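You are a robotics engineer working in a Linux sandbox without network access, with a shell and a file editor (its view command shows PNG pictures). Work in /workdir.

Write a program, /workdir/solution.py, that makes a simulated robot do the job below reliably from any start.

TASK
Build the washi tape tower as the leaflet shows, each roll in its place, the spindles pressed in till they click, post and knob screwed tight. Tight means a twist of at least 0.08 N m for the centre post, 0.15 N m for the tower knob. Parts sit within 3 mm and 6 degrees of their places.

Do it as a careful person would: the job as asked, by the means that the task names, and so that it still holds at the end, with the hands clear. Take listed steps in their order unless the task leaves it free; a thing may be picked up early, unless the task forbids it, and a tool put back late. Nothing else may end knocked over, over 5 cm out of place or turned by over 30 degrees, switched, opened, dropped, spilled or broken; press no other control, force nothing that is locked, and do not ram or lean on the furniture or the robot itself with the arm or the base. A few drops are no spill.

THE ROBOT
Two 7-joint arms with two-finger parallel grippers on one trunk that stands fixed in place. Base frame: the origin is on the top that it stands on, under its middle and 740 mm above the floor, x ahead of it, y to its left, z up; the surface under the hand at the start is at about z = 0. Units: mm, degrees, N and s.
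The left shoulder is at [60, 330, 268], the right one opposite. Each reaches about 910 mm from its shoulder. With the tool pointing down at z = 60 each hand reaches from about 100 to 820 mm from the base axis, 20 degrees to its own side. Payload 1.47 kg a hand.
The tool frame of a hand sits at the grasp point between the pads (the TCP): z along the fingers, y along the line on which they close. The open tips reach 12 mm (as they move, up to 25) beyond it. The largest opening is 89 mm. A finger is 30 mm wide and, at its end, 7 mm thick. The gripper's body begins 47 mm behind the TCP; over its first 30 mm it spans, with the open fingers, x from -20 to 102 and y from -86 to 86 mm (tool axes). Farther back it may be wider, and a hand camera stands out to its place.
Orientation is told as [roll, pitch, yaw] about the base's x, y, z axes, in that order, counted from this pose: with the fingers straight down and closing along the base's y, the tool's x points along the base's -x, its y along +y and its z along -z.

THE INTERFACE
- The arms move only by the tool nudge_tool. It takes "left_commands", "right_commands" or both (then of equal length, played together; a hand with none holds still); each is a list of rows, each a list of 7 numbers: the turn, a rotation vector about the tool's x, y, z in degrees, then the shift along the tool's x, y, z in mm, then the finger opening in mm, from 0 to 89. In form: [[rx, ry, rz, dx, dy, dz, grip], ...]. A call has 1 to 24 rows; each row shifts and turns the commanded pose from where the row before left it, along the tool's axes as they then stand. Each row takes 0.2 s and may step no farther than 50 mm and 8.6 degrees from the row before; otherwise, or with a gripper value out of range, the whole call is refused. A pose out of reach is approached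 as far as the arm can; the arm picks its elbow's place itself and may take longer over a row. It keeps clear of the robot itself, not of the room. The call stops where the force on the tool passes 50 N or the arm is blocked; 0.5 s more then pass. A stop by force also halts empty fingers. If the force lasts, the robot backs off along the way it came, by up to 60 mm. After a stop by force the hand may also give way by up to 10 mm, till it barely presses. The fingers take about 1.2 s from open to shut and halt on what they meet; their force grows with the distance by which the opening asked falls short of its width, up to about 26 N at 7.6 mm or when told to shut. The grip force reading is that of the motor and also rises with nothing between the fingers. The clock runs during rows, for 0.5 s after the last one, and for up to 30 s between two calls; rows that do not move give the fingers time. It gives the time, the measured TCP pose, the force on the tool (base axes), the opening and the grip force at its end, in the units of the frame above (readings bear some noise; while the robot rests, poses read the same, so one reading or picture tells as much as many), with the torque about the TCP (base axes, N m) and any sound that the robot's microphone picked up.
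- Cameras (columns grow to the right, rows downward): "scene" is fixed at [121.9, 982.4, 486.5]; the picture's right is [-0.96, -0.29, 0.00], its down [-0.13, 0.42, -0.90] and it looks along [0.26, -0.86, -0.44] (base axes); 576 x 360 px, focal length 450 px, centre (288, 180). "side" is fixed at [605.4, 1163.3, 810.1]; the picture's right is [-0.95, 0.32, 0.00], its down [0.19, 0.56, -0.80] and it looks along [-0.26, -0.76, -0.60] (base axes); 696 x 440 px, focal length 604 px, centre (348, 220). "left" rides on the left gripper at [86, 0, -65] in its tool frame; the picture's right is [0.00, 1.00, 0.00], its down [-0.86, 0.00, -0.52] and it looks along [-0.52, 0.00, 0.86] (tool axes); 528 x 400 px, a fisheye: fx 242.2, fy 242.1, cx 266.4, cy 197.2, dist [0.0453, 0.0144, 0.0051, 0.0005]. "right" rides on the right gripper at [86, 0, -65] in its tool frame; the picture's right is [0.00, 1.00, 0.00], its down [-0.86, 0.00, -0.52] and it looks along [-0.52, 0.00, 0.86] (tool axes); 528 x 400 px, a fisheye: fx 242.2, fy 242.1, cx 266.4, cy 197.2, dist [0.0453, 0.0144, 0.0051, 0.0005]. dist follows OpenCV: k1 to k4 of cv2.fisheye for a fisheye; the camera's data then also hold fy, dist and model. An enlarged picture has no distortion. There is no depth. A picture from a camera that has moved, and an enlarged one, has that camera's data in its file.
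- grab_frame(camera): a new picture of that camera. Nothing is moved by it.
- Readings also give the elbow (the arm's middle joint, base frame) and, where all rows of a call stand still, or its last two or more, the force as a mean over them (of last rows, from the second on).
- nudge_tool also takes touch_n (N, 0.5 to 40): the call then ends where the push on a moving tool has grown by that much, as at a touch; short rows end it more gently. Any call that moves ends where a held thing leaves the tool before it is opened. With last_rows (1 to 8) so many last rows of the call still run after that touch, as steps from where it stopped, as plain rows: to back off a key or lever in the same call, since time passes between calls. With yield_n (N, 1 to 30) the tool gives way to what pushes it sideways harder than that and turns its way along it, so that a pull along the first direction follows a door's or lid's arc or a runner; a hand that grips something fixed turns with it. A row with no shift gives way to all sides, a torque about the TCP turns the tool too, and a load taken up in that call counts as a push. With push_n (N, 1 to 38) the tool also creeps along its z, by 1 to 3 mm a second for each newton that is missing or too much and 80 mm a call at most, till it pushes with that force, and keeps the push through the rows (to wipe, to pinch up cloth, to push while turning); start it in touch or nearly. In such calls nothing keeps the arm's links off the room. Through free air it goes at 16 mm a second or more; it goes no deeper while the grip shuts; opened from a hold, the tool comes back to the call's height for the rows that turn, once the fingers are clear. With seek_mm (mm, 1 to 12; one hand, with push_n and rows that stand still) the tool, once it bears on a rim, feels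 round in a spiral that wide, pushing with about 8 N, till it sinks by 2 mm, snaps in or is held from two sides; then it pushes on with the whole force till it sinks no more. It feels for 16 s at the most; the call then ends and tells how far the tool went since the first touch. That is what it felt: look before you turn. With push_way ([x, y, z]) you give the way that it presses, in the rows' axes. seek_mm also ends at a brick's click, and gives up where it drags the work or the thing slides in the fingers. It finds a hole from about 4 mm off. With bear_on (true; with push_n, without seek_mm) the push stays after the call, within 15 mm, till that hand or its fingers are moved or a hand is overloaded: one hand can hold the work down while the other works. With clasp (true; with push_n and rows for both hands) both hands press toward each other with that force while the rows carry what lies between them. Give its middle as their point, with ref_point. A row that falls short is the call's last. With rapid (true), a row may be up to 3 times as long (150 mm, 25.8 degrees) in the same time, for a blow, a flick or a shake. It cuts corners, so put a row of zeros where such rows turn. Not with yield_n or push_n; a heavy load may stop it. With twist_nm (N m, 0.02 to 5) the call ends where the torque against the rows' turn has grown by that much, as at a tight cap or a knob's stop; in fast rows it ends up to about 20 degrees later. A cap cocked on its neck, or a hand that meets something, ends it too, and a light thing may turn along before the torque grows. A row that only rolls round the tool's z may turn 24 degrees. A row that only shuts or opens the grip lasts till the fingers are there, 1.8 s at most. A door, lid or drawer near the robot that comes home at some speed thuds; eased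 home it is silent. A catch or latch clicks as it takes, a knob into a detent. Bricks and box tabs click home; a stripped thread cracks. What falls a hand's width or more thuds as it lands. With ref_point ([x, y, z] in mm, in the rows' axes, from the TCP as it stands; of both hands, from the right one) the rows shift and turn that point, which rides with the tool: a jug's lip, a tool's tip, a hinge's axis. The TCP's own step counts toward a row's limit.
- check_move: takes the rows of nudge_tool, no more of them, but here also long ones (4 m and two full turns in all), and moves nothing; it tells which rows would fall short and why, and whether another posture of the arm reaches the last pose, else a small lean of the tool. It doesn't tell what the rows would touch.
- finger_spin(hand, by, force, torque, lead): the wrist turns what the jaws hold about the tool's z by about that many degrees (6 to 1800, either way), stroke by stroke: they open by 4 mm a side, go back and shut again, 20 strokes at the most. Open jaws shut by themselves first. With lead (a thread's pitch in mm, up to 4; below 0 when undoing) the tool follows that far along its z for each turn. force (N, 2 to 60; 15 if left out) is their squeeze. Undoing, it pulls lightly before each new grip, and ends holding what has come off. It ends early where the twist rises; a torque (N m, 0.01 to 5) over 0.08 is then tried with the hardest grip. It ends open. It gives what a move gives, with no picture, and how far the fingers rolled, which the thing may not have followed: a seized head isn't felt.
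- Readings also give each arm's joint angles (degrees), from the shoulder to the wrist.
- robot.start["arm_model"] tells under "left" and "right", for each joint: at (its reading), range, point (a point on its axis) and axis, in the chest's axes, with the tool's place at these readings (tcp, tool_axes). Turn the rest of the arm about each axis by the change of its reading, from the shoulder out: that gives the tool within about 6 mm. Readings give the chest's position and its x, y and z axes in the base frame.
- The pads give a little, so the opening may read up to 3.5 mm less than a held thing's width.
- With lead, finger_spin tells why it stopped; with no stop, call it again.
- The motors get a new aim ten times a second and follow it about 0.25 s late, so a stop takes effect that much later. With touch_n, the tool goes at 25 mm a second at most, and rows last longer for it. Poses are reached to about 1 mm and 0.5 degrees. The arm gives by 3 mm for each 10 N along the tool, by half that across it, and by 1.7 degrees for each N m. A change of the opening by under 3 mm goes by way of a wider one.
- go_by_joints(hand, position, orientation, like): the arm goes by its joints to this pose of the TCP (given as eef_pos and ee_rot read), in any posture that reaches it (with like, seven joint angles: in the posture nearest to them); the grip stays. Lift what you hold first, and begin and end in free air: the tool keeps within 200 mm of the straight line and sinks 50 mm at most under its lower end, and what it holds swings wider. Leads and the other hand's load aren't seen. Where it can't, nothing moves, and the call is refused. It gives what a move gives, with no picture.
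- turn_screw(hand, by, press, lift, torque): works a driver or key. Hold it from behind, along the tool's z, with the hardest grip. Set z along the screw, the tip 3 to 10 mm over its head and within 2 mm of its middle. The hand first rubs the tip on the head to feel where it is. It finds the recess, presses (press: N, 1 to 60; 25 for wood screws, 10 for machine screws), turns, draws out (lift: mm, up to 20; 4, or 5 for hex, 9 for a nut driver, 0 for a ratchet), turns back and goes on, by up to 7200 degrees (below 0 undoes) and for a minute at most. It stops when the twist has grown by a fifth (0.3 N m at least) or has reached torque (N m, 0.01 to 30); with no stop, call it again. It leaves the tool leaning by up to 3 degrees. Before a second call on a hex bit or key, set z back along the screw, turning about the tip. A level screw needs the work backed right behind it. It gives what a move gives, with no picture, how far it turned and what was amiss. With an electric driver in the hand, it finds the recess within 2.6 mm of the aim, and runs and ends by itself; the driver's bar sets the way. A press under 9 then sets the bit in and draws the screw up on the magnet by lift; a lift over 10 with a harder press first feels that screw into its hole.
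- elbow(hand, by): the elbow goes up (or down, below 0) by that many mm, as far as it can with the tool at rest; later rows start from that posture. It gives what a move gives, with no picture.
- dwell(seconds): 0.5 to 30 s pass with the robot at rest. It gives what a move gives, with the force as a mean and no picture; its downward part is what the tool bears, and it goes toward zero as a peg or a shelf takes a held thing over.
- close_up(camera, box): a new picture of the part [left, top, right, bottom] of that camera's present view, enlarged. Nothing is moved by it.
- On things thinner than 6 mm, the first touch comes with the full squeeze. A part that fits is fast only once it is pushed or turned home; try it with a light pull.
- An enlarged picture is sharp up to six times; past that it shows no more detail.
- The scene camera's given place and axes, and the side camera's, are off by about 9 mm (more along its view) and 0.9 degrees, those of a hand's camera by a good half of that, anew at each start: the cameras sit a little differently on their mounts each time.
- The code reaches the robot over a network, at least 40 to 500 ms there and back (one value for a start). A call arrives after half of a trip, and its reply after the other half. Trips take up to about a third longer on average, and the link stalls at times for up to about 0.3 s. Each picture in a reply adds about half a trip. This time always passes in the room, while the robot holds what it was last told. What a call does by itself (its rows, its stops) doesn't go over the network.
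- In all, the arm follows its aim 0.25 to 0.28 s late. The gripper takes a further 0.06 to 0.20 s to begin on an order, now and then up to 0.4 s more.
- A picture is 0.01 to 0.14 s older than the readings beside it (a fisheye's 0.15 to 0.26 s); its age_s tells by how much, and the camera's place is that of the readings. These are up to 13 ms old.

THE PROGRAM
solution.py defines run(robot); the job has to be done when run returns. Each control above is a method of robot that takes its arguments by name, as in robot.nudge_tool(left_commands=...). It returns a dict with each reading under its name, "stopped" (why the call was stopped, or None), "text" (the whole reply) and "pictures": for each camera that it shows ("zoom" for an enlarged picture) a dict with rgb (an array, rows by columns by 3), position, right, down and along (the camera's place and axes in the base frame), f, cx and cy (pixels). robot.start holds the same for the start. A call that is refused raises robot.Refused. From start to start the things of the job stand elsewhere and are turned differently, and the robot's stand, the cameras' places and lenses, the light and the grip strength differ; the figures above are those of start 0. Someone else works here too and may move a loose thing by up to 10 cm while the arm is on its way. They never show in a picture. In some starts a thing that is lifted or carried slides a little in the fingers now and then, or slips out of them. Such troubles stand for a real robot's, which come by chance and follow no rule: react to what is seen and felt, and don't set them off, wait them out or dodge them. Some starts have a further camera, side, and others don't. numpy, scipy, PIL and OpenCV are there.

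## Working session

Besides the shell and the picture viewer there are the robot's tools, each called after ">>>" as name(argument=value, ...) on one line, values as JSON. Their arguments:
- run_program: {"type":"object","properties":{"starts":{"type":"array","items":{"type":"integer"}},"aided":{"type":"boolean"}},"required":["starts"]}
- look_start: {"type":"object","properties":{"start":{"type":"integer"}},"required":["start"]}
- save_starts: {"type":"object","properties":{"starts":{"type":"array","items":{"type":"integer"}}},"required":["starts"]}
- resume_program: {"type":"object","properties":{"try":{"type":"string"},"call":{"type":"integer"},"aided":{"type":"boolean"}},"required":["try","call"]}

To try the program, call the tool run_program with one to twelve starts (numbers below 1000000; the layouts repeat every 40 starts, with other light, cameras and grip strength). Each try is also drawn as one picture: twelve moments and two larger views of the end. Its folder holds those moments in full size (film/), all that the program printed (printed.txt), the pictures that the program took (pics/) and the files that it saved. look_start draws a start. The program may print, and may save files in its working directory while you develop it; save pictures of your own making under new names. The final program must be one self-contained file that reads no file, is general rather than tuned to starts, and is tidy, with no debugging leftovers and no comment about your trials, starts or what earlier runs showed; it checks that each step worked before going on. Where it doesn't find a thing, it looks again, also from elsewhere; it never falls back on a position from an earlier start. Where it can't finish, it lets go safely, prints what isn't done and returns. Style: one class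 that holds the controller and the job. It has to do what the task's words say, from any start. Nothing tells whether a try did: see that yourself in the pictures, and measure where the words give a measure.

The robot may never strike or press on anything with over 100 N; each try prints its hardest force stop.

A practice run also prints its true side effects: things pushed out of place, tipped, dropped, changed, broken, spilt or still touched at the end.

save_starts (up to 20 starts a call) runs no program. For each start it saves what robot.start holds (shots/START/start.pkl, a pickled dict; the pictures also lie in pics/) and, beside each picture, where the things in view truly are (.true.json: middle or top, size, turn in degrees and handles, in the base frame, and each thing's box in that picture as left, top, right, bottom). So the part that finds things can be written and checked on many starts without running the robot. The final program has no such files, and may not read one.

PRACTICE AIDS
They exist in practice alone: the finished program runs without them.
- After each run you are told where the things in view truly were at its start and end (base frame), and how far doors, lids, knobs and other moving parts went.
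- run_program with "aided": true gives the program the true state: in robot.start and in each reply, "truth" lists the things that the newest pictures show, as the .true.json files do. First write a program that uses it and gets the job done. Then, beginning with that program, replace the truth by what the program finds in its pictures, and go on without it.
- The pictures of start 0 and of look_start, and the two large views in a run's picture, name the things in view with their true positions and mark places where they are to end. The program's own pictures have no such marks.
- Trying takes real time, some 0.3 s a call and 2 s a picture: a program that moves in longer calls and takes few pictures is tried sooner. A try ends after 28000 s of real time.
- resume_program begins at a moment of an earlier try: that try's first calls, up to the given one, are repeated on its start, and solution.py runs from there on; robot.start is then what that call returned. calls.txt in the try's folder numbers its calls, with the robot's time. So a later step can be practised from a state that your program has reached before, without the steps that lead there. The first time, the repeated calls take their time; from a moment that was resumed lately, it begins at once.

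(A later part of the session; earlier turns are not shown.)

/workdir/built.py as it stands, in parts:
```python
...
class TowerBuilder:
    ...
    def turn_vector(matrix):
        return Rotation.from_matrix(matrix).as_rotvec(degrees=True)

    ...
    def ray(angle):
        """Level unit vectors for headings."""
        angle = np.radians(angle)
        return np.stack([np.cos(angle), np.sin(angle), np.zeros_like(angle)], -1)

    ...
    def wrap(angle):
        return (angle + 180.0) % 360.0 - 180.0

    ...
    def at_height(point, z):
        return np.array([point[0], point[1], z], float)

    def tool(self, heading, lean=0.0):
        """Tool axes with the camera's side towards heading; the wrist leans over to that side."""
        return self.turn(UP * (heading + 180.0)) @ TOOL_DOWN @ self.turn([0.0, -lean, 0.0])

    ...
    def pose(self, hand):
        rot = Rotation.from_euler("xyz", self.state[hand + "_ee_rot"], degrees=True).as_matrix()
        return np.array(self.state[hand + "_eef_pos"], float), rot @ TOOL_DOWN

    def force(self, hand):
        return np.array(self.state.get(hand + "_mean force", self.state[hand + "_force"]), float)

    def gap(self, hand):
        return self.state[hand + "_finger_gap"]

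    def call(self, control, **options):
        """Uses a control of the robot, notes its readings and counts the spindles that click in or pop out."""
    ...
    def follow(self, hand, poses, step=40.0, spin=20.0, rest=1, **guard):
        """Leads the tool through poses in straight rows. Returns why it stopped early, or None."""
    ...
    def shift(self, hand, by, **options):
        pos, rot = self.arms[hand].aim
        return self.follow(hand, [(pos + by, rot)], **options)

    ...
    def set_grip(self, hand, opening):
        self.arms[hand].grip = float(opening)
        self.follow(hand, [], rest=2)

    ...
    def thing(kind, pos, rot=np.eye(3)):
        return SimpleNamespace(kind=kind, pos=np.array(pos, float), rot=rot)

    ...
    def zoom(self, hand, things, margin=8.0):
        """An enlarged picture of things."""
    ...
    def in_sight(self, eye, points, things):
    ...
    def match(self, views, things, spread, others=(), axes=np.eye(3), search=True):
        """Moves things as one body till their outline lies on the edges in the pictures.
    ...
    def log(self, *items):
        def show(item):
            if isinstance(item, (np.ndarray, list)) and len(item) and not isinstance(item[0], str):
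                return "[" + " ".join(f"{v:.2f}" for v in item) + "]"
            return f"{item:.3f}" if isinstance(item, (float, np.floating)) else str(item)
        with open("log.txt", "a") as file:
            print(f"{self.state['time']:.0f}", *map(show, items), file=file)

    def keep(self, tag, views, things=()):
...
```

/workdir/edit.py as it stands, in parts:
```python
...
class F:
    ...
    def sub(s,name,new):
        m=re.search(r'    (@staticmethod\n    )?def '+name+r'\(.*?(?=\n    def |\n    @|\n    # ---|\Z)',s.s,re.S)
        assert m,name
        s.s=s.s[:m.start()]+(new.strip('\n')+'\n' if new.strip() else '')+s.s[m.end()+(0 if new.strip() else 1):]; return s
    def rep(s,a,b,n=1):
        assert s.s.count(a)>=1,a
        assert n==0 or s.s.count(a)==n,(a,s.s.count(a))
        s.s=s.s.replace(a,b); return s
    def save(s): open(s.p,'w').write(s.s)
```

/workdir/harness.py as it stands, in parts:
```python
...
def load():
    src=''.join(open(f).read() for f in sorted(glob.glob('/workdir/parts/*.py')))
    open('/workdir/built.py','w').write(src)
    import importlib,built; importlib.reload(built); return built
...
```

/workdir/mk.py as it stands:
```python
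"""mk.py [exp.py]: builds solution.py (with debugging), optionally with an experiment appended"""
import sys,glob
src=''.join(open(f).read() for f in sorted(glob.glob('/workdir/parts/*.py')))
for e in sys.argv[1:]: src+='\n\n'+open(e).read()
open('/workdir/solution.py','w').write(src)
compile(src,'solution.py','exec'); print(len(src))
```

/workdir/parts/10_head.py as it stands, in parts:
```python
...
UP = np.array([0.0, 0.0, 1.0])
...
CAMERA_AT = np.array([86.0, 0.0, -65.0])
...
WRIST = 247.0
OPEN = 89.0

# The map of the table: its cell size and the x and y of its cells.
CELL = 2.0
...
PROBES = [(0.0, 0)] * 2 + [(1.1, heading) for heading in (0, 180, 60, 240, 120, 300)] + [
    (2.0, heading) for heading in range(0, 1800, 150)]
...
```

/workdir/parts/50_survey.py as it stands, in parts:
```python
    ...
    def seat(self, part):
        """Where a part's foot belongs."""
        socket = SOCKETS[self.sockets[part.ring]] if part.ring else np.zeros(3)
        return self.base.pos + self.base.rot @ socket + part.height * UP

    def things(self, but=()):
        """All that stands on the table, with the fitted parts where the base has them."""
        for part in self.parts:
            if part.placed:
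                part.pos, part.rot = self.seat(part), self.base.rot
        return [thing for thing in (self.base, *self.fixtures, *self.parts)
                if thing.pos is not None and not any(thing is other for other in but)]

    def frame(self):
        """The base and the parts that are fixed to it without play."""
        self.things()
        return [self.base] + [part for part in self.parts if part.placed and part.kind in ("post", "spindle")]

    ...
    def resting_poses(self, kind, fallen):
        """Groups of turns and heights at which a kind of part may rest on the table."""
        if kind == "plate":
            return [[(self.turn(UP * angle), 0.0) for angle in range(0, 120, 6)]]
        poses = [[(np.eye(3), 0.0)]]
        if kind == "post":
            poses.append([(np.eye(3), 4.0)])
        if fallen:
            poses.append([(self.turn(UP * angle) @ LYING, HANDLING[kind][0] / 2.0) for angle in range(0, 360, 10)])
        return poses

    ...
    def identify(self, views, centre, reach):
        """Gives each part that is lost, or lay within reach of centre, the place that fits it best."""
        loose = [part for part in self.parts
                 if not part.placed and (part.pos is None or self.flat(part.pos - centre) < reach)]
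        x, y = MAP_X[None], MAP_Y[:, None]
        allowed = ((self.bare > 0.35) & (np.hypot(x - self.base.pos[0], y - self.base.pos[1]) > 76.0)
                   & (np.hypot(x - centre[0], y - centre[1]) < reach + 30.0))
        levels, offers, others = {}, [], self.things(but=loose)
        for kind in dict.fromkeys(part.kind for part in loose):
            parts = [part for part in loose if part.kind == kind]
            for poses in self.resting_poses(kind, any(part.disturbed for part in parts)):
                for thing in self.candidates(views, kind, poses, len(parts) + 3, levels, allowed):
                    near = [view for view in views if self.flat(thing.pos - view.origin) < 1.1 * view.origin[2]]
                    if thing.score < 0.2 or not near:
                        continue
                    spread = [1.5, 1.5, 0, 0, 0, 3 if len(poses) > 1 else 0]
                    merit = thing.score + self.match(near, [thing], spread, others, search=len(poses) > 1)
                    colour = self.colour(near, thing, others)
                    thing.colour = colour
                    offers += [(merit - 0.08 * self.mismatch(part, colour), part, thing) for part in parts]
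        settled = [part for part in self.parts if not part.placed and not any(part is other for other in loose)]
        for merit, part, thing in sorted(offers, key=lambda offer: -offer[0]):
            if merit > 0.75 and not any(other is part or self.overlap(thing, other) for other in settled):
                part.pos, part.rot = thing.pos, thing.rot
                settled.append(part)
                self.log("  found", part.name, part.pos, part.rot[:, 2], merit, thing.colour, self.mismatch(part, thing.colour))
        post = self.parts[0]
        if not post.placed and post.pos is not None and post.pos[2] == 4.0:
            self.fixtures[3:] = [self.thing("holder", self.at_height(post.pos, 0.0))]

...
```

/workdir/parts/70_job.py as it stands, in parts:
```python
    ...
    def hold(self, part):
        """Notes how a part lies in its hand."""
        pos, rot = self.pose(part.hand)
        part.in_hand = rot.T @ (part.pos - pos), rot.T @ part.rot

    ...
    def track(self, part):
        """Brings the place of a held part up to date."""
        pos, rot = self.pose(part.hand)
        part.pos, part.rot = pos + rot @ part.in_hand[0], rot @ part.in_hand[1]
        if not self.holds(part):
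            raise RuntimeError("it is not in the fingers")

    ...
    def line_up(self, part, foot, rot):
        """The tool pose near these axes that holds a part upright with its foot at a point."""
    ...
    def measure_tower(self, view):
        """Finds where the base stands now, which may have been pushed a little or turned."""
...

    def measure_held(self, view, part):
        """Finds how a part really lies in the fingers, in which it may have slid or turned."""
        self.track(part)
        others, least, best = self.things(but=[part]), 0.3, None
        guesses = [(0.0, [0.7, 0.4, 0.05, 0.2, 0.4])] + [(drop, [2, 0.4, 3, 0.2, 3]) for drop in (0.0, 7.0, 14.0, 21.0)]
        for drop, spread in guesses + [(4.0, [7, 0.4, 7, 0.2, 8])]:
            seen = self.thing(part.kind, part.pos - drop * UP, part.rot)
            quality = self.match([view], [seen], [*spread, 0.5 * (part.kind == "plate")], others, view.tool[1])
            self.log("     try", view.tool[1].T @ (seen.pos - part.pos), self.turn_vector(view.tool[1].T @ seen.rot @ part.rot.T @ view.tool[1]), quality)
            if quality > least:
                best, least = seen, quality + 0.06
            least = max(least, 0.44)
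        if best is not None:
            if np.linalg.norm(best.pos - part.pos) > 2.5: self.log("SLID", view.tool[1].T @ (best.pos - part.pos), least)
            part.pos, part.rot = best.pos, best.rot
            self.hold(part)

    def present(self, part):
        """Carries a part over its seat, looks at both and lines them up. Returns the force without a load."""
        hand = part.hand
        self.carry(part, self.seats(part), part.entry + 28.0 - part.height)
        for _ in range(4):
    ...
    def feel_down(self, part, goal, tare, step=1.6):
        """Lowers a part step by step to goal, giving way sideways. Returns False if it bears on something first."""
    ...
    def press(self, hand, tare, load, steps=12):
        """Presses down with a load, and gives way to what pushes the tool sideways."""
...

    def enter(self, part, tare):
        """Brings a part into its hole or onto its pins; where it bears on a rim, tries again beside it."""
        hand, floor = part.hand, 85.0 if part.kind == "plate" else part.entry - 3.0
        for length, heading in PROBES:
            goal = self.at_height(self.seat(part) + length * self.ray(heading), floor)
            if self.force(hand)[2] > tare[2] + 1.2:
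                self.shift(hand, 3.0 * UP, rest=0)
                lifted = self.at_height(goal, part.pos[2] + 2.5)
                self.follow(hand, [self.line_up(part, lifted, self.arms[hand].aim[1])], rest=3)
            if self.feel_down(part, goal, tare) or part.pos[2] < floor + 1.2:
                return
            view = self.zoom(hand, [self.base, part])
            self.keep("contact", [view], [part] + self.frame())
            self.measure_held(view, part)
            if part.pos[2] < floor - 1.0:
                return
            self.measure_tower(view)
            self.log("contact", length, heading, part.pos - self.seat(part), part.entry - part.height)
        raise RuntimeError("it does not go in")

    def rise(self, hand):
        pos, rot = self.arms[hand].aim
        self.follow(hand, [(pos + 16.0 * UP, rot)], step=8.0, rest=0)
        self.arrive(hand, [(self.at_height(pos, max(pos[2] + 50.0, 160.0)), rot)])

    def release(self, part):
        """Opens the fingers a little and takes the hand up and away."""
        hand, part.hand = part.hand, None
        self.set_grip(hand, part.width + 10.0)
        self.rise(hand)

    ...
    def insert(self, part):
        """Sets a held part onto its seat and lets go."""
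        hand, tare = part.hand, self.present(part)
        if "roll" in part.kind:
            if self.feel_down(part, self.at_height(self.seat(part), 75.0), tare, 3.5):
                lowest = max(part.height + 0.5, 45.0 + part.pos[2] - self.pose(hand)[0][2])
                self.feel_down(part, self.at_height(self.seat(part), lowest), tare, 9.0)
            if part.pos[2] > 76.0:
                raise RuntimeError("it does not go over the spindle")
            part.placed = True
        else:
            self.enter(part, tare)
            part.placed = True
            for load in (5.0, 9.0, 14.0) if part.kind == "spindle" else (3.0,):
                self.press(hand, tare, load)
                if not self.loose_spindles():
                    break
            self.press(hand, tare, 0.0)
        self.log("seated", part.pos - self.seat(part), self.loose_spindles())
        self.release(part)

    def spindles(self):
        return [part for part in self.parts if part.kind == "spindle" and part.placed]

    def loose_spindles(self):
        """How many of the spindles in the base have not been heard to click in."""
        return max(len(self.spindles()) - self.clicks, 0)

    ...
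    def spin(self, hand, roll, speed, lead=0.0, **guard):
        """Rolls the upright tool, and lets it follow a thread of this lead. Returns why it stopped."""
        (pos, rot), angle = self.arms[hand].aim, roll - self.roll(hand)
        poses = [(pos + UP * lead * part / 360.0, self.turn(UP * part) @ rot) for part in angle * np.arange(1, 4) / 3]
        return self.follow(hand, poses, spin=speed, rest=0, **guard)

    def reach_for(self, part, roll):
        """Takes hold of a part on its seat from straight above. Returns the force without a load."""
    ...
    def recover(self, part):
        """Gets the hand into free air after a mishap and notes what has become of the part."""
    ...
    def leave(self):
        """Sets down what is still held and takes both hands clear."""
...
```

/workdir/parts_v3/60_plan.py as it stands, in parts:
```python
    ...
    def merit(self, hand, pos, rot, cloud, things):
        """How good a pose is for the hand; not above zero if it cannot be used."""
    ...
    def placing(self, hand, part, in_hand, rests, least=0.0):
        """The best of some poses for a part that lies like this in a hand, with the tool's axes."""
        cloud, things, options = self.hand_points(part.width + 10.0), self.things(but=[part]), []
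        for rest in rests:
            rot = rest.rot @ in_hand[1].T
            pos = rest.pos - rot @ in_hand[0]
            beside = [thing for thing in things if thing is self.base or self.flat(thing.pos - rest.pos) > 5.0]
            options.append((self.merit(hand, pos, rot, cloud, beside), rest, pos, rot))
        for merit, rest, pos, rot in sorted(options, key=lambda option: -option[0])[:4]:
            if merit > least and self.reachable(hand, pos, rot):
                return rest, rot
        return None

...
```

```bash
cd /workdir; cp -r parts parts_v4; cat > e1.py <<'E'
from edit import F
F('50_survey.py').rep('''        poses = [[(np.eye(3), 0.0)]]
        if kind == "post":
            poses.append([(np.eye(3), 4.0)])
        if fallen:
''','''        poses = [[(np.eye(3), IN_HOLDER if kind == "post" else 0.0)]]
        if fallen and kind == "post":
            poses.append([(np.eye(3), 0.0)])
        if fallen:
''').rep('post.pos[2] == 4.0','post.pos[2] == IN_HOLDER').save()
F('10_head.py').rep('OPEN = 89.0\n','OPEN = 89.0\nIN_HOLDER = 4.0\n').save()
F('60_plan.py').rep('''            options.append((self.merit(hand, pos, rot, cloud, beside), rest, pos, rot))
''','''            in_sight = self.in_sight(pos + rot @ CAMERA_AT, (rest.pos + 12.0 * UP)[None], beside)[0]
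            options.append((self.merit(hand, pos, rot, cloud, beside) * (1.0 if in_sight else 0.5), rest, pos, rot))
''').save()
F('70_job.py').sub('measure_held','''
    def measure_held(self, view, part):
        """Finds how a part really lies in the fingers, in which it may have slid or turned."""
        self.track(part)
        others, roll = self.things(but=[part]), 0.5 * (part.kind == "plate")
        axes = self.tool(self.heading(view.tool[1][:, 1]) + 90.0)
        best = self.thing(part.kind, part.pos, part.rot)
        least = self.match([view], [best], [0.8, 0.4, 0.05, 0.2, 0.4, roll], others, axes)
        self.log("     held", axes.T @ (best.pos - part.pos), self.turn_vector(axes.T @ best.rot @ part.rot.T @ axes), least)
        if least < 0.3:
            best = part
        for drop, spread in ((0.0, 2.0), (7.0, 2.0), (14.0, 2.0), (21.0, 2.0), (4.0, 6.0)):
            seen = self.thing(part.kind, part.pos - drop * UP, part.rot)
            quality = self.match([view], [seen], [spread, 0.4, spread + 1.0, 0.2, spread + 1.0, roll], others, axes)
            turned = np.linalg.norm(self.turn_vector(seen.rot @ part.rot.T))
            if quality > max(least + 0.06, 0.44) and max(part.pos[2] - seen.pos[2], turned) > 4.0:
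                best, least = seen, quality
                self.log("SLID", axes.T @ (best.pos - part.pos), self.turn_vector(axes.T @ best.rot @ part.rot.T @ axes), least)
        part.pos, part.rot = best.pos, best.rot
        self.hold(part)
''').sub('enter','''
    def enter(self, part, tare):
        """Brings a part into its hole or onto its pins; where it bears on a rim, tries again beside it."""
        hand, rim = part.hand, 88.5 if part.kind == "plate" else part.entry
        for length, heading in PROBES:
            goal = self.at_height(self.seat(part) + length * self.ray(heading), rim - 3.5)
            if self.force(hand)[2] > tare[2] + 1.2:
                self.shift(hand, 3.0 * UP, rest=0)
                lifted = self.at_height(goal, part.pos[2] + 2.5)
                self.follow(hand, [self.line_up(part, lifted, self.arms[hand].aim[1])], rest=3)
            if self.feel_down(part, goal, tare) or part.pos[2] < rim - 2.0:
                return
            self.log("contact", length, heading, part.pos - self.seat(part), part.entry - part.height)
            if part.pos[2] > part.entry + 0.7:
                part.pos = self.at_height(part.pos, part.entry)
                self.hold(part)
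            view = self.zoom(hand, [self.base, part])
            self.keep("contact", [view], [part] + self.frame())
            self.measure_held(view, part)
            if part.pos[2] < rim - 4.0:
                return
            self.measure_tower(view)
        raise RuntimeError("it does not go in")
''').rep('''            self.press(hand, tare, 0.0)
        self.log("seated"''','''            self.press(hand, tare, 0.0)
            self.track(part)
            if part.kind == "spindle" and self.loose_spindles() and part.pos[2] > part.entry - 4.0:
                part.placed = False
                raise RuntimeError("it does not go into its socket")
        self.log("seated"''').save()
E
PYTHONPATH=. python3 e1.py
python3 - <<'E'
import pickle
for n in (6,8,10,11,12,1): print(n,pickle.load(open(f'/workdir/shots/{n}/start.pkl','rb'))['left_eef_pos'])
E
cat > exp5.py <<'E'
class Experiment(TowerBuilder):
    def truth(self):
        out = []
        for t in self.call("grab_frame", camera=self.hand).get("truth", []):
            if any(w in t["name"] for w in ("tower base", "post", "plate", "knob")):
                out.append(f'{t["name"].split()[-1][:4]} {t["yaw"]:.0f}/{t["tilt"]}')
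        return " ".join(sorted(out))

    def twist(self, hand, n=3):
        return np.mean([self.call("nudge_tool", **{hand + "_commands": [[0.0] * 6 + [self.arms[hand].grip]]})[hand + "_moment"][2] for _ in range(n)])

    def fresh(self, part, roll, z, tag=None):
        hand = part.hand
        self.follow(hand, [(self.pose(hand)[0], self.arms[hand].aim[1])], rest=0)
        self.set_grip(hand, part.width + 9.0)
        self.spin(hand, roll, 20.0)
        self.shift(hand, (z - self.pose(hand)[0][2]) * UP, rest=3)
        tare = self.force(hand)
        zero = 0.0
        if tag:
            zero = self.twist(hand, 4)
            if part.kind == "knob":
                knob = self.thing("knob", self.at_height(self.base.pos, z - 36.0))
                self.keep(tag, [self.zoom(hand, [knob], 4.0)], [knob])
        self.set_grip(hand, 0.0)
        self.follow(hand, [], rest=3)
        return tare, zero

    def rung(self, part, z, aim, by, load):
        hand = part.hand
        tare, zero = self.fresh(part, 60.0, z, f"rung {aim}")
        self.press(hand, tare, load, 6)
        before, z0 = self.heading(self.pose(hand)[1][:, 0]), self.pose(hand)[0][2]
        stopped = self.spin(hand, self.roll(hand) + by, abs(by) / 23.9, twist_nm=aim)
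        now = self.state[hand + "_moment"][2] - zero
        self.log("RUNG", part.kind, aim, "stopped", bool(stopped), "turned", self.wrap(self.heading(self.pose(hand)[1][:, 0]) - before),
                 "moment", now, self.twist(hand) - zero, self.force(hand) - tare, "dz", self.pose(hand)[0][2] - z0, "loose", self.loose_spindles(), self.truth())
        return stopped

    def screw(self, part):
        tare, hand = self.reach_for(part, 140.0), part.hand
        z = self.pose(hand)[0][2]
        for stroke in range(26):
            self.press(hand, tare, 5.0)
            before = self.roll(hand)
            stopped = self.spin(hand, -140.0, 5.0, 1.0, twist_nm=0.06)
            self.log("stroke", stroke, before - self.roll(hand), bool(stopped), self.pose(hand)[0], z, self.force(hand) - tare, self.state[hand + "_moment"][2], self.loose_spindles(), self.truth())
            z += (self.roll(hand) - before) / 360.0
            self.base.pos = self.at_height(self.pose(hand)[0], 0.0)
            if stopped and self.rung(part, z, 0.08, -18.0, 6.0):
                break
            tare, _ = self.fresh(part, 140.0, z)
        else:
            raise LookupError("never tight")
        if part.kind == "post":
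            for aim in (0.10, 0.12, 0.12):
                self.rung(part, z, aim, -18.0, 6.0)
        else:
            for aim in (0.11, 0.14, 0.17, 0.17, 0.19, 0.21, 0.24, 0.27):
                if not self.rung(part, z, aim, -18.0, 7.0) and aim > 0.2:
                    break
            for aim in (0.10, 0.14, 0.17, 0.20, 0.23, 0.26):
                if not self.rung(part, z, aim, 18.0, 7.0):
                    break
            tare, zero = self.fresh(part, 0.0, z, "undone")
            self.press(hand, tare, 6.0)
            self.spin(hand, 60.0, 5.0, 1.0)
            tare, zero = self.fresh(part, 0.0, z, "undone")
            self.press(hand, tare, 7.0)
            reply = self.call("finger_spin", hand=hand, by=200, force=26, torque=0.18, lead=1.0)
            self.arms[hand].aim, self.arms[hand].grip = self.pose(hand), self.gap(hand)
            self.log("SPIN", reply["text"][:900], self.truth())
            for aim in (0.10, 0.14, 0.17, 0.20, 0.23, 0.26):
                if not self.rung(part, z, aim, 18.0, 7.0):
                    break
            self.release(part)
            raise LookupError("done")
        part.fast = True
        self.press(hand, self.force(hand) - 6.0 * UP, 0.0)

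    def persist(self, step, part):
        for part.mishaps in range(3):
            try:
                if part.mishaps:
                    self.recover(part)
                return step(part)
            except (RuntimeError, self.robot.Refused) as mishap:
                print(f"{part.name}: {mishap}")
                self.log("TROUBLE", part.name, mishap, self.pose(self.hand)[0], self.gap(self.hand), self.loose_spindles())
        raise LookupError(f"the step with the {part.name} keeps failing")

    def build(self):
        bare = BARE(self.robot.start["left_eef_pos"])
        try:
            self.persist(self.prepare, self.base)
            for part in self.parts:
                if part.kind in ("post", "knob") or not (bare or "roll" in part.kind):
                    self.persist(self.fit, part)
        except LookupError as reason:
            print(reason)
        self.leave()

    def seek(self, part):
        raise LookupError("lost " + part.name)


def run(robot):
    Experiment(robot).build()
E
```

```text
6 [400.3, 232.5, 290.7]
8 [368.7, 131.6, 303.9]
10 [385.0, 495.6, 319.9]
11 [454.9, 485.3, 264.9]
12 [438.3, 467.3, 274.9]
1 [68.0, 730.5, 254.0]
```

```bash
cd /workdir; sed -i 's/bare = BARE(self.robot.start\["left_eef_pos"\])/bare = self.robot.start["left_eef_pos"][1] > 480/' exp5.py; python3 mk.py exp5.py
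```

```text
88141
```

>>> run_program(starts=[6,8,10,11], aided=true)

```text
start 6: the program ran to its end; ended at 1302 s after 850 calls; force stops 0; side effects: none; picture: runs/022_start6/film.png
truly, at the start (base frame, mm): tape tower base middle [284.0, -8.0, 13.0], turned -9.0 degrees; three-armed plate middle [203.0, -221.0, 5.0], turned -24.0 degrees; maple washi roll middle [383.0, 138.0, 8.0], turned 18.0 degrees; striped washi roll middle [113.0, 414.0, 8.0], turned -86.0 degrees; daisy washi roll middle [341.0, 344.0, 8.0], turned -131.0 degrees; spotted washi roll middle [299.0, 421.0, 8.0], turned -119.0 degrees; fern washi roll middle [267.0, 250.0, 8.0], turned -80.0 degrees; striped washi roll middle [426.0, 376.0, 8.0], turned -79.0 degrees; starry washi roll middle [283.0, 146.0, 8.0], turned 101.0 degrees; spotted washi roll middle [152.0, 48.0, 8.0], turned -76.0 degrees; maple washi roll middle [198.0, 345.0, 15.0], turned 90.0 degrees; fern washi roll middle [263.0, 328.0, 8.0], turned 59.0 degrees; starry washi roll middle [338.0, 260.0, 8.0], turned -53.0 degrees; centre post middle [416.0, -85.0, 46.0], turned -90.0 degrees; tape spindle middle [86.0, 31.0, 41.0], turned 148.0 degrees; tape spindle middle [346.0, -192.0, 41.0], turned -108.0 degrees
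truly, at the end (base frame, mm): tape tower base middle [276.0, -8.0, 13.0], turned -175.0 degrees; three-armed plate middle [277.0, -17.0, 86.0], turned -174.0 degrees; maple washi roll middle [383.0, 138.0, 8.0], turned 18.0 degrees; striped washi roll middle [113.0, 414.0, 8.0], turned -86.0 degrees; daisy washi roll middle [341.0, 344.0, 8.0], turned -131.0 degrees; spotted washi roll middle [299.0, 421.0, 8.0], turned -119.0 degrees; fern washi roll middle [267.0, 250.0, 8.0], turned -80.0 degrees; striped washi roll middle [426.0, 376.0, 8.0], turned -79.0 degrees; starry washi roll middle [283.0, 146.0, 8.0], turned 101.0 degrees; spotted washi roll middle [152.0, 48.0, 8.0], turned -76.0 degrees; maple washi roll middle [198.0, 345.0, 15.0], turned 90.0 degrees; fern washi roll middle [263.0, 328.0, 8.0], turned 59.0 degrees; starry washi roll middle [338.0, 260.0, 8.0], turned -53.0 degrees; centre post middle [276.0, -8.0, 57.0], turned 105.0 degrees; tape spindle middle [314.0, 18.0, 48.0], turned 165.0 degrees; tape spindle middle [280.0, -54.0, 48.0], turned -142.0 degrees
done

start 8: the program ran to its end; ended at 731 s after 403 calls; force stops 0; side effects: none; picture: runs/022_start8/film.png
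truly, at the start (base frame, mm): tape tower base middle [295.0, -43.0, 13.0], turned 0.0 degrees; three-armed plate middle [227.0, -358.0, 5.0], turned 105.0 degrees; maple washi roll middle [216.0, 293.0, 8.0], turned 141.0 degrees; striped washi roll middle [73.0, 208.0, 8.0], turned 38.0 degrees; daisy washi roll middle [304.0, 96.0, 8.0], turned 138.0 degrees; spotted washi roll middle [447.0, 128.0, 8.0], turned 3.0 degrees; fern washi roll middle [447.0, 199.0, 8.0], turned -176.0 degrees; striped washi roll middle [102.0, 90.0, 8.0], turned -176.0 degrees; starry washi roll middle [203.0, 210.0, 8.0], turned -115.0 degrees; spotted washi roll middle [523.0, 308.0, 8.0], turned -89.0 degrees; maple washi roll middle [358.0, 207.0, 15.0], turned -64.0 degrees; fern washi roll middle [137.0, 18.0, 8.0], turned -109.0 degrees; starry washi roll middle [284.0, 215.0, 8.0], turned 25.0 degrees; centre post middle [340.0, -206.0, 46.0], turned -100.0 degrees; tape spindle middle [204.0, 144.0, 41.0], turned 27.0 degrees; tape spindle middle [245.0, -198.0, 41.0], turned 89.0 degrees
truly, at the end (base frame, mm): tape tower base middle [291.0, -43.0, 13.0], turned -18.0 degrees; three-armed plate middle [170.0, -324.0, 5.0], turned 108.0 degrees; maple washi roll middle [216.0, 293.0, 8.0], turned 141.0 degrees; striped washi roll middle [73.0, 208.0, 8.0], turned 38.0 degrees; daisy washi roll middle [304.0, 96.0, 8.0], turned 138.0 degrees; spotted washi roll middle [447.0, 128.0, 8.0], turned 3.0 degrees; fern washi roll middle [447.0, 199.0, 8.0], turned -176.0 degrees; striped washi roll middle [102.0, 90.0, 8.0], turned -176.0 degrees; starry washi roll middle [203.0, 210.0, 8.0], turned -115.0 degrees; spotted washi roll middle [523.0, 308.0, 8.0], turned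 -89.0 degrees; maple washi roll middle [358.0, 207.0, 15.0], turned -64.0 degrees; fern washi roll middle [137.0, 18.0, 8.0], turned -109.0 degrees; starry washi roll middle [284.0, 215.0, 8.0], turned 25.0 degrees; centre post middle [291.0, -43.0, 57.0], turned -107.0 degrees; tape spindle middle [322.0, -77.0, 48.0], turned 25.0 degrees; tape spindle middle [305.0, 1.0, 48.0], turned 131.0 degrees
plate: it is not in the fingers
lost plate

start 10: the program ran to its end; ended at 537 s after 265 calls; force stops 0; side effects: none; picture: runs/022_start10/film.png
truly, at the start (base frame, mm): tape tower base middle [408.0, 294.0, 13.0], turned -88.0 degrees; three-armed plate middle [193.0, 153.0, 5.0], turned 121.0 degrees; maple washi roll middle [314.0, 448.0, 8.0], turned 170.0 degrees; striped washi roll middle [377.0, 625.0, 8.0], turned -29.0 degrees; daisy washi roll middle [224.0, 625.0, 8.0], turned 66.0 degrees; spotted washi roll middle [166.0, 515.0, 8.0], turned -63.0 degrees; fern washi roll middle [465.0, 451.0, 8.0], turned -96.0 degrees; striped washi roll middle [445.0, 630.0, 8.0], turned 90.0 degrees; starry washi roll middle [576.0, 630.0, 8.0], turned 38.0 degrees; spotted washi roll middle [333.0, 548.0, 8.0], turned -64.0 degrees; maple washi roll middle [83.0, 614.0, 15.0], turned 47.0 degrees; fern washi roll middle [395.0, 451.0, 8.0], turned -9.0 degrees; starry washi roll middle [233.0, 280.0, 8.0], turned 124.0 degrees; centre post middle [351.0, 112.0, 46.0], turned -123.0 degrees; tape spindle middle [283.0, 369.0, 41.0], turned 112.0 degrees; tape spindle middle [167.0, 429.0, 41.0], turned -156.0 degrees
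truly, at the end (base frame, mm): tape tower base middle [410.0, 294.0, 13.0], turned -87.0 degrees; three-armed plate middle [193.0, 153.0, 5.0], turned 121.0 degrees; maple washi roll middle [314.0, 448.0, 8.0], turned 170.0 degrees; striped washi roll middle [377.0, 625.0, 8.0], turned -29.0 degrees; daisy washi roll middle [224.0, 625.0, 8.0], turned 66.0 degrees; spotted washi roll middle [166.0, 515.0, 8.0], turned -63.0 degrees; fern washi roll middle [465.0, 451.0, 8.0], turned -96.0 degrees; striped washi roll middle [445.0, 630.0, 8.0], turned 90.0 degrees; starry washi roll middle [576.0, 630.0, 8.0], turned 38.0 degrees; spotted washi roll middle [333.0, 548.0, 8.0], turned -64.0 degrees; maple washi roll middle [83.0, 614.0, 15.0], turned 47.0 degrees; fern washi roll middle [395.0, 451.0, 8.0], turned -9.0 degrees; starry washi roll middle [233.0, 280.0, 8.0], turned 124.0 degrees; centre post middle [410.0, 294.0, 57.0], turned -96.0 degrees; tape spindle middle [283.0, 369.0, 41.0], turned 112.0 degrees; tape spindle middle [167.0, 429.0, 41.0], turned -156.0 degrees
knob: it is not in the fingers
lost knob

start 11: the program ran to its end; ended at 1716 s after 1298 calls; force stops 0; side effects: none; picture: runs/022_start11/film.png
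truly, at the start (base frame, mm): tape tower base middle [429.0, 50.0, 13.0], turned -78.0 degrees; three-armed plate middle [310.0, -273.0, 5.0], turned 174.0 degrees; maple washi roll middle [333.0, 383.0, 8.0], turned -74.0 degrees; striped washi roll middle [288.0, 191.0, 8.0], turned -46.0 degrees; daisy washi roll middle [452.0, 417.0, 8.0], turned 75.0 degrees; spotted washi roll middle [476.0, 222.0, 8.0], turned -100.0 degrees; fern washi roll middle [230.0, 374.0, 8.0], turned 123.0 degrees; striped washi roll middle [376.0, 224.0, 8.0], turned 120.0 degrees; starry washi roll middle [447.0, 319.0, 8.0], turned -153.0 degrees; spotted washi roll middle [268.0, 104.0, 8.0], turned -151.0 degrees; maple washi roll middle [379.0, 318.0, 15.0], turned 81.0 degrees; fern washi roll middle [149.0, 8.0, 8.0], turned -44.0 degrees; starry washi roll middle [174.0, 274.0, 8.0], turned 162.0 degrees; centre post middle [406.0, -88.0, 46.0], turned -93.0 degrees; tape spindle middle [259.0, -71.0, 41.0], turned 27.0 degrees; tape spindle middle [477.0, -232.0, 41.0], turned -136.0 degrees
truly, at the end (base frame, mm): tape tower base middle [411.0, 43.0, 13.0], turned -170.0 degrees; three-armed plate middle [310.0, -273.0, 5.0], turned 174.0 degrees; maple washi roll middle [333.0, 383.0, 8.0], turned -74.0 degrees; striped washi roll middle [288.0, 191.0, 8.0], turned -46.0 degrees; daisy washi roll middle [452.0, 417.0, 8.0], turned 75.0 degrees; spotted washi roll middle [476.0, 222.0, 8.0], turned -100.0 degrees; fern washi roll middle [230.0, 374.0, 8.0], turned 123.0 degrees; striped washi roll middle [376.0, 224.0, 8.0], turned 120.0 degrees; starry washi roll middle [447.0, 319.0, 8.0], turned -153.0 degrees; spotted washi roll middle [268.0, 104.0, 8.0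], turned -151.0 degrees; maple washi roll middle [379.0, 318.0, 15.0], turned 81.0 degrees; fern washi roll middle [149.0, 8.0, 8.0], turned -44.0 degrees; starry washi roll middle [174.0, 274.0, 8.0], turned 162.0 degrees; centre post middle [411.0, 43.0, 57.0], turned -163.0 degrees; tape spindle middle [259.0, -71.0, 41.0], turned 27.0 degrees; tape spindle middle [477.0, -232.0, 41.0], turned -136.0 degrees
knob: the left arm does not reach [435.  49. 172.]
knob: the left arm does not reach [422.  46. 172.]
knob: the left arm does not reach [411.  43. 172.]
the step with the knob keeps failing
```

```bash
cd /workdir; for s in 6 11; do echo == $s; grep -h "stroke\|RUNG\|SPIN\|HEARD\|TROUBLE\|seated\|contact\|SLID" runs/022_start$s/log.txt | cut -c1-700; done
```

```text
== 6
149 contact 0.000 0 [-0.04 0.19 9.50] 10.000
166 seated [-0.49 0.79 4.26] 0
200 stroke 0 280.074 False [283.70 -6.80 75.30] 75.900 [-0.24 0.38 3.46] 0.010 0 base -9/0 plat -24/0 post -18/0
226 stroke 1 280.028 False [284.70 -7.20 74.20] 75.122 [0.03 -0.45 3.49] 0.030 0 base -9/0 plat -24/0 post 62/0
255 stroke 2 279.995 False [284.90 -7.40 72.70] 74.344 [-4.25 1.02 6.63] 0.010 0 base -11/0 plat -24/0 post 142/0
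282 stroke 3 279.981 False [284.70 -7.50 72.80] 73.566 [-3.17 -0.43 4.54] 0.020 0 base -13/0 plat -24/0 post -137/0
306 stroke 4 279.971 False [284.80 -7.00 71.90] 72.789 [-2.53 -0.21 5.55] 0.010 0 base -15/0 plat -24/0 post -58/0
320 stroke 5 28.175 True [285.70 -7.40 71.40] 72.011 [-0.28 1.06 0.72] -0.060 0 base -14/0 plat -24/0 post -86/0
338 RUNG post 0.080 stopped True turned -2.000 moment 0.020 0.023 [-0.02 0.13 -0.28] dz 0.000 loose 0 base -14/0 plat -24/0 post -88/0
355 RUNG post 0.100 stopped True turned -2.600 moment -0.092 -0.059 [-0.47 0.23 0.45] dz 0.000 loose 0 base -14/0 plat -24/0 post -90/0
374 RUNG post 0.120 stopped True turned -4.600 moment -0.053 -0.059 [-0.60 -0.10 0.36] dz -0.100 loose 0 base -14/0 plat -24/0 post -95/0
390 RUNG post 0.120 stopped True turned -0.900 moment -0.050 -0.020 [-0.03 0.30 0.14] dz 0.000 loose 0 base -14/0 plat -24/0 post -96/0
451 HEARD nudge_tool snap
455 seated [-0.03 -0.10 0.43] 0
533 HEARD nudge_tool snap
539 seated [-0.59 -0.29 -0.22] 0
593 HEARD nudge_tool snap
596 seated [-0.96 0.91 0.08] 0
654 seated [-0.22 -0.31 -0.06] 0
705 seated [0.19 -0.31 6.14] 0
738 stroke 0 279.891 False [283.90 -8.20 130.40] 131.300 [-2.64 1.17 2.58] 0.000 0 base -16/0 plat -16/0 post -98/0
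762 stroke 1 279.965 False [281.60 -7.30 130.20] 130.523 [-4.63 1.26 6.34] 0.000 0 base -18/0 plat -18/0 post -101/0
789 stroke 2 279.930 False [281.10 -6.90 128.80] 129.745 [-0.10 1.76 2.74] 0.040 0 base -19/0 plat -19/0 post -101/0
816 stroke 3 279.994 False [280.00 -6.70 128.50] 128.967 [-0.87 2.75 6.19] 0.030 0 base -18/0 plat -18/0 post -101/0
841 stroke 4 279.996 False [279.40 -5.90 128.40] 128.189 [2.13 -1.06 1.98] -0.010 0 base -19/0 plat -19/0 post -102/0
868 stroke 5 280.025 False [277.90 -6.10 127.10] 127.412 [0.52 -2.83 2.21] 0.060 0 base -24/0 plat -24/0 post -107/0
894 stroke 6 280.071 False [276.10 -6.10 125.80] 126.634 [-0.89 -1.03 2.35] 0.020 0 base -32/0 plat -31/0 post -114/0
917 stroke 7 215.559 True [273.50 -5.80 124.60] 125.856 [0.82 -0.38 0.87] -0.050 0 base -34/0 plat -34/0 post -116/0
939 RUNG knob 0.080 stopped True turned -1.200 moment -0.035 -0.048 [-0.46 0.48 0.31] dz 0.000 loose 0 base -34/0 plat -34/0 post -116/0
958 RUNG knob 0.110 stopped True turned -3.500 moment 0.028 0.007 [-0.65 0.74 0.00] dz 0.000 loose 0 base -34/0 plat -34/0 post -116/0
977 RUNG knob 0.140 stopped True turned -5.100 moment 0.033 -0.024 [-0.57 0.08 0.63] dz 0.000 loose 0 base -34/0 plat -34/0 post -116/0
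994 RUNG knob 0.170 stopped True turned -3.800 moment -0.040 -0.043 [-0.62 0.53 0.46] dz 0.000 loose 0 base -34/0 plat -34/0 post -116/0
1010 RUNG knob 0.170 stopped True turned -0.800 moment -0.005 -0.005 [-0.25 0.68 0.36] dz 0.000 loose 0 base -34/0 plat -34/0 post -116/0
1027 RUNG knob 0.190 stopped True turned -1.400 moment -0.033 -0.036 [-0.27 1.30 0.57] dz 0.000 loose 0 base -34/0 plat -34/0 post -116/0
1043 RUNG knob 0.210 stopped True turned -1.600 moment -0.025 -0.015 [0.34 0.79 0.13] dz 0.000 loose 0 base -34/0 plat -34/0 post -116/0
1060 HEARD nudge_tool pop, pop
1063 RUNG knob 0.240 stopped True turned -6.900 moment -0.070 -0.033 [-0.30 0.44 0.29] dz 0.200 loose 2 base -36/0 plat -37/0 post -119/0
1084 HEARD nudge_tool pop
1087 RUNG knob 0.270 stopped False turned -17.300 moment 0.170 0.097 [0.54 -0.01 3.82] dz -0.700 loose 3 base -42/0 plat -43/0 post -125/0
1103 RUNG knob 0.100 stopped True turned 0.300 moment 0.010 0.037 [-0.31 0.45 0.35] dz 0.000 loose 3 base -42/0 plat -43/0 post -125/0
1121 RUNG knob 0.140 stopped True turned 3.900 moment 0.030 0.053 [-0.27 1.12 0.46] dz -0.300 loose 3 base -42/0 plat -42/0 post -124/0
1141 RUNG knob 0.170 stopped True turned 1.900 moment 0.005 0.005 [0.13 0.13 0.19] dz -0.100 loose 3 base -42/0 plat -41/0 post -123/0
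1156 HEARD nudge_tool snap
1159 RUNG knob 0.200 stopped True turned 4.200 moment 0.060 0.047 [-0.65 0.91 0.28] dz -0.800 loose 2 base -41/0 plat -40/0 post -122/0
1182 HEARD nudge_tool pop
1184 RUNG knob 0.230 stopped False turned 17.800 moment -0.180 -0.060 [0.69 0.29 4.21] dz -0.500 loose 3 base -38/0 plat -37/0 post -119/0
1233 SPIN time: 1233.0
strokes: 3 base -177/0 plat -179/0 post 100/0
1254 RUNG knob 0.100 stopped True turned 0.600 moment 0.083 0.042 [-0.58 0.14 0.29] dz 0.000 loose 3 base -177/0 plat -178/0 post 100/0
1272 RUNG knob 0.140 stopped True turned 3.700 moment 0.045 0.032 [-0.46 0.43 -0.13] dz 0.000 loose 3 base -177/0 plat -175/0 post 103/0
1294 RUNG knob 0.170 stopped False turned 17.500 moment -0.060 -0.033 [-2.50 1.21 6.08] dz -0.100 loose 3 base -175/0 plat -174/0 post 105/0
== 11
158 seated [-0.52 0.16 4.75] 0
189 stroke 0 279.912 False [427.40 49.60 75.90] 76.600 [-1.56 -1.69 2.76] 0.010 0 base -80/0 plat 174/0 post -16/0
215 stroke 1 279.983 False [428.00 48.80 75.50] 75.822 [-1.47 2.46 5.13] 0.010 0 base -80/0 plat 174/0 post 64/0
239 stroke 2 280.008 False [428.00 47.60 73.90] 75.045 [-0.47 -1.85 3.25] 0.020 0 base -84/0 plat 174/0 post 144/0
263 stroke 3 280.029 False [428.60 46.70 73.80] 74.267 [0.27 2.25 4.27] 0.050 0 base -85/0 plat 174/0 post -135/0
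288 stroke 4 280.020 False [429.30 45.90 73.20] 73.489 [0.15 0.40 4.11] -0.010 0 base -85/0 plat 174/0 post -55/0
301 stroke 5 27.797 True [429.80 45.50 74.10] 72.711 [-0.82 0.07 -0.59] -0.030 0 base -84/0 plat 174/0 post -83/0
322 RUNG post 0.080 stopped True turned -3.500 moment 0.090 0.053 [0.10 0.08 -0.01] dz 0.000 loose 0 base -84/0 plat 174/0 post -86/0
337 RUNG post 0.100 stopped True turned -1.300 moment -0.033 -0.046 [-0.18 0.65 0.25] dz 0.000 loose 0 base -84/0 plat 174/0 post -87/0
354 RUNG post 0.120 stopped True turned -3.900 moment -0.058 -0.111 [-0.10 0.06 0.70] dz 0.000 loose 0 base -83/0 plat 174/0 post -90/0
369 RUNG post 0.120 stopped True turned -1.100 moment -0.005 -0.008 [-0.47 0.36 0.18] dz 0.000 loose 0 base -83/0 plat 174/0 post -91/0
456 seated [-0.00 0.38 5.68] 0
496 stroke 0 280.070 False [428.20 45.60 130.80] 132.000 [-2.39 1.54 3.21] 0.010 0 base -84/0 plat 174/0 post -92/0
522 stroke 1 279.992 False [428.30 47.50 130.40] 131.222 [-1.82 3.52 4.16] 0.040 0 base -90/0 plat 174/0 post -98/0
546 stroke 2 279.994 False [428.50 47.50 129.50] 130.444 [0.61 -0.76 2.23] 0.040 0 base -91/0 plat 174/0 post -100/0
570 stroke 3 279.995 False [428.70 47.80 129.30] 129.667 [-0.28 1.41 2.81] 0.030 0 base -91/0 plat 174/0 post -99/0
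596 stroke 4 280.036 False [428.50 47.60 128.40] 128.889 [2.74 -1.55 2.40] -0.030 0 base -93/0 plat 174/0 post -101/0
621 stroke 5 280.021 False [428.60 49.20 127.20] 128.111 [0.08 2.95 4.69] 0.030 0 base -102/0 plat 174/0 post -111/0
648 stroke 6 279.925 False [429.30 51.20 126.80] 127.333 [-0.63 3.63 4.68] 0.060 0 base -113/0 plat 174/0 post -121/0
671 stroke 7 219.352 True [429.00 50.70 126.30] 126.555 [-0.61 0.36 1.22] -0.100 0 base -120/0 plat 174/0 post -128/0
688 RUNG knob 0.080 stopped True turned -1.300 moment -0.050 -0.053 [0.32 0.42 0.50] dz -0.100 loose 0 base -120/0 plat 174/0 post -129/0
703 RUNG knob 0.110 stopped True turned -1.200 moment -0.013 -0.003 [-0.79 0.16 0.47] dz 0.000 loose 0 base -121/0 plat 174/0 post -129/0
722 RUNG knob 0.140 stopped True turned -6.600 moment 0.055 0.032 [-0.27 0.62 -0.12] dz -0.100 loose 0 base -121/0 plat 174/0 post -132/0
745 RUNG knob 0.170 stopped True turned -16.300 moment -0.025 0.018 [-0.21 0.45 0.09] dz -0.500 loose 0 base -123/0 plat 174/0 post -141/0
762 RUNG knob 0.170 stopped True turned -1.800 moment 0.022 0.059 [0.02 0.38 0.07] dz -0.100 loose 0 base -124/0 plat 174/0 post -142/0
785 RUNG knob 0.190 stopped True turned -12.400 moment 0.025 0.015 [-0.06 -0.19 0.32] dz -0.400 loose 0 base -128/0 plat 174/0 post -146/0
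805 RUNG knob 0.210 stopped True turned -6.900 moment -0.020 -0.040 [0.33 0.44 0.32] dz -0.900 loose 0 base -131/0 plat 174/0 post -148/0
825 RUNG knob 0.240 stopped True turned -8.400 moment -0.010 0.003 [-0.17 0.23 -0.09] dz -0.700 loose 0 base -132/0 plat 174/0 post -150/0
849 RUNG knob 0.270 stopped False turned -17.400 moment 0.258 0.247 [0.39 -0.29 4.55] dz -1.100 loose 0 base -140/0 plat 174/0 post -157/0
867 RUNG knob 0.100 stopped True turned 0.900 moment 0.070 0.103 [0.17 0.63 -0.17] dz -0.300 loose 0 base -140/0 plat 174/0 post -158/0
887 RUNG knob 0.140 stopped True turned 3.800 moment -0.033 -0.039 [-0.09 0.53 0.45] dz -0.800 loose 0 base -140/0 plat 174/0 post -158/0
911 RUNG knob 0.170 stopped False turned 17.500 moment -0.145 -0.105 [-0.65 0.34 4.25] dz -0.900 loose 0 base -139/0 plat 174/0 post -145/0
953 SPIN time: 953.3
strokes: 2 base 83/0 plat 174/0 post 75/0
978 RUNG knob 0.100 stopped False turned 17.300 moment -0.073 -0.033 [1.17 -0.45 4.73] dz -0.400 loose 0 base 82/0 plat 174/0 post 88/0
982 TROUBLE knob the left arm does not reach [435.  49. 172.] [433.90 50.00 171.90] 37.100 0
998 stroke 0 4.496 True [435.40 46.40 125.80] 125.900 [0.17 -0.79 1.38] -0.040 0 base 82/0 plat 174/0 post 84/0
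1019 RUNG knob 0.080 stopped False turned -1.100 moment -0.055 -0.028 [7.55 -3.38 13.67] dz -0.900 loose 0 base 83/1 plat 174/0 post 85/1
1033 stroke 1 271.143 True [422.20 45.20 125.40] 125.888 [-0.27 0.29 0.41] -0.040 0 base 85/0 plat 174/0 post 82/0
1056 RUNG knob 0.080 stopped True turned -0.700 moment -0.030 -0.037 [-0.39 0.23 0.30] dz 0.100 loose 0 base 86/0 plat 174/0 post 81/0
1073 RUNG knob 0.110 stopped True turned -1.800 moment 0.025 -0.022 [0.22 0.83 0.35] dz 0.100 loose 0 base 86/0 plat 174/0 post 79/0
1094 RUNG knob 0.140 stopped True turned -13.300 moment -0.010 -0.030 [-0.07 0.02 -0.19] dz -0.200 loose 0 base 86/0 plat 174/0 post 68/0
1111 RUNG knob 0.170 stopped True turned -0.400 moment -0.020 0.000 [0.15 -0.13 0.28] dz 0.000 loose 0 base 86/0 plat 174/0 post 68/0
1127 RUNG knob 0.170 stopped True turned -0.200 moment -0.050 -0.047 [0.23 0.14 0.20] dz -0.100 loose 0 base 86/0 plat 174/0 post 68/0
1144 RUNG knob 0.190 stopped True turned -0.400 moment -0.035 -0.008 [-0.07 -0.09 0.32] dz 0.000 loose 0 base 86/0 plat 174/0 post 68/0
1160 RUNG knob 0.210 stopped True turned -0.500 moment -0.042 -0.026 [-0.32 0.21 -0.29] dz -0.100 loose 0 base 86/0 plat 174/0 post 68/0
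1177 RUNG knob 0.240 stopped True turned -0.800 moment 0.015 -0.018 [0.19 0.16 -0.01] dz -0.100 loose 0 base 86/0 plat 174/0 post 68/0
1201 RUNG knob 0.270 stopped False turned -17.700 moment 0.247 0.217 [0.47 1.27 4.02] dz -1.000 loose 0 base 84/0 plat 174/0 post 66/0
1217 RUNG knob 0.100 stopped True turned 0.400 moment 0.005 0.048 [0.04 0.36 0.41] dz 0.000 loose 0 base 83/0 plat 174/0 post 66/0
1234 RUNG knob 0.140 stopped True turned 0.800 moment 0.030 0.040 [-0.02 0.09 0.18] dz 0.000 loose 0 base 83/0 plat 174/0 post 67/0
1256 RUNG knob 0.170 stopped False turned 17.700 moment -0.110 -0.093 [-0.10 0.56 5.29] dz -0.100 loose 0 base 84/0 plat 174/0 post 83/0
1297 SPIN time: 1297.2
strokes: 2 base -45/0 plat 174/0 post -56/0
1314 RUNG knob 0.100 stopped True turned 0.400 moment 0.020 0.063 [-0.28 0.97 0.37] dz 0.000 loose 0 base -46/0 plat 174/0 post -55/0
1335 RUNG knob 0.140 stopped False turned 18.000 moment -0.020 -0.043 [-0.16 0.92 5.76] dz 0.100 loose 0 base -46/0 plat 174/0 post -38/0
1339 TROUBLE knob the left arm does not reach [422.  46. 172.] [421.10 45.80 170.90] 37.200 0
1354 stroke 0 5.771 True [422.30 46.80 125.40] 125.500 [-0.10 0.99 0.92] 0.010 0 base -46/0 plat 174/0 post -43/0
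1379 RUNG knob 0.080 stopped False turned -1.400 moment 0.015 -0.012 [8.50 -2.56 15.20] dz 0.200 loose 0 base -48/1 plat 174/0 post -46/1
1395 stroke 1 272.960 True [407.20 40.90 125.00] 125.484 [-1.79 0.42 -0.55] -0.030 0 base -45/0 plat 174/0 post -50/0
1418 RUNG knob 0.080 stopped True turned -0.600 moment -0.050 -0.007 [-0.31 0.71 2.42] dz 0.000 loose 0 base -45/0 plat 174/0 post -50/0
1435 RUNG knob 0.110 stopped True turned -1.000 moment -0.022 -0.033 [0.19 -0.08 0.13] dz 0.000 loose 0 base -45/0 plat 174/0 post -51/0
1453 RUNG knob 0.140 stopped True turned -3.800 moment -0.025 -0.038 [-0.17 0.07 0.61] dz 0.000 loose 0 base -45/0 plat 174/0 post -55/0
1473 RUNG knob 0.170 stopped True turned -8.100 moment -0.080 -0.063 [-0.44 -0.19 0.21] dz -0.100 loose 0 base -45/0 plat 174/0 post -62/0
1490 RUNG knob 0.170 stopped True turned -0.700 moment -0.015 -0.028 [-0.45 0.35 0.48] dz 0.000 loose 0 base -44/0 plat 174/0 post -62/0
1509 RUNG knob 0.190 stopped True turned -6.000 moment -0.048 -0.041 [0.15 0.08 -0.23] dz -0.500 loose 0 base -44/0 plat 174/0 post -62/0
1529 RUNG knob 0.210 stopped True turned -6.900 moment 0.008 -0.016 [-0.14 0.37 -0.50] dz -0.500 loose 0 base -44/0 plat 174/0 post -62/0
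1549 RUNG knob 0.240 stopped True turned -7.500 moment -0.022 -0.033 [0.82 -0.08 0.05] dz -0.400 loose 0 base -44/0 plat 174/0 post -62/0
1570 RUNG knob 0.270 stopped True turned -8.600 moment 0.065 0.065 [0.12 -0.19 0.29] dz -0.800 loose 0 base -45/0 plat 174/0 post -62/0
1588 RUNG knob 0.100 stopped True turned 0.400 moment 0.048 0.031 [-0.23 0.46 -0.12] dz 0.000 loose 0 base -45/0 plat 174/0 post -62/0
1605 RUNG knob 0.140 stopped True turned 0.900 moment 0.058 0.031 [-0.12 0.13 0.03] dz 0.100 loose 0 base -45/0 plat 174/0 post -61/0
1627 RUNG knob 0.170 stopped False turned 18.000 moment -0.072 -0.049 [-0.17 -1.04 5.53] dz 0.000 loose 0 base -45/0 plat 174/0 post -43/0
1668 SPIN time: 1668.3
strokes: 2 base -170/0 plat 174/0 post 179/0
1685 RUNG knob 0.100 stopped True turned 0.600 moment 0.003 0.036 [0.18 0.05 0.38] dz 0.000 loose 0 base -170/0 plat 174/0 post 180/0
1706 RUNG knob 0.140 stopped False turned 17.800 moment -0.042 -0.066 [-0.72 0.52 6.02] dz -0.100 loose 0 base -170/0 plat 174/0 post -163/0
1710 TROUBLE knob the left arm does not reach [411.  43. 172.] [409.10 44.00 171.70] 37.500 0
```

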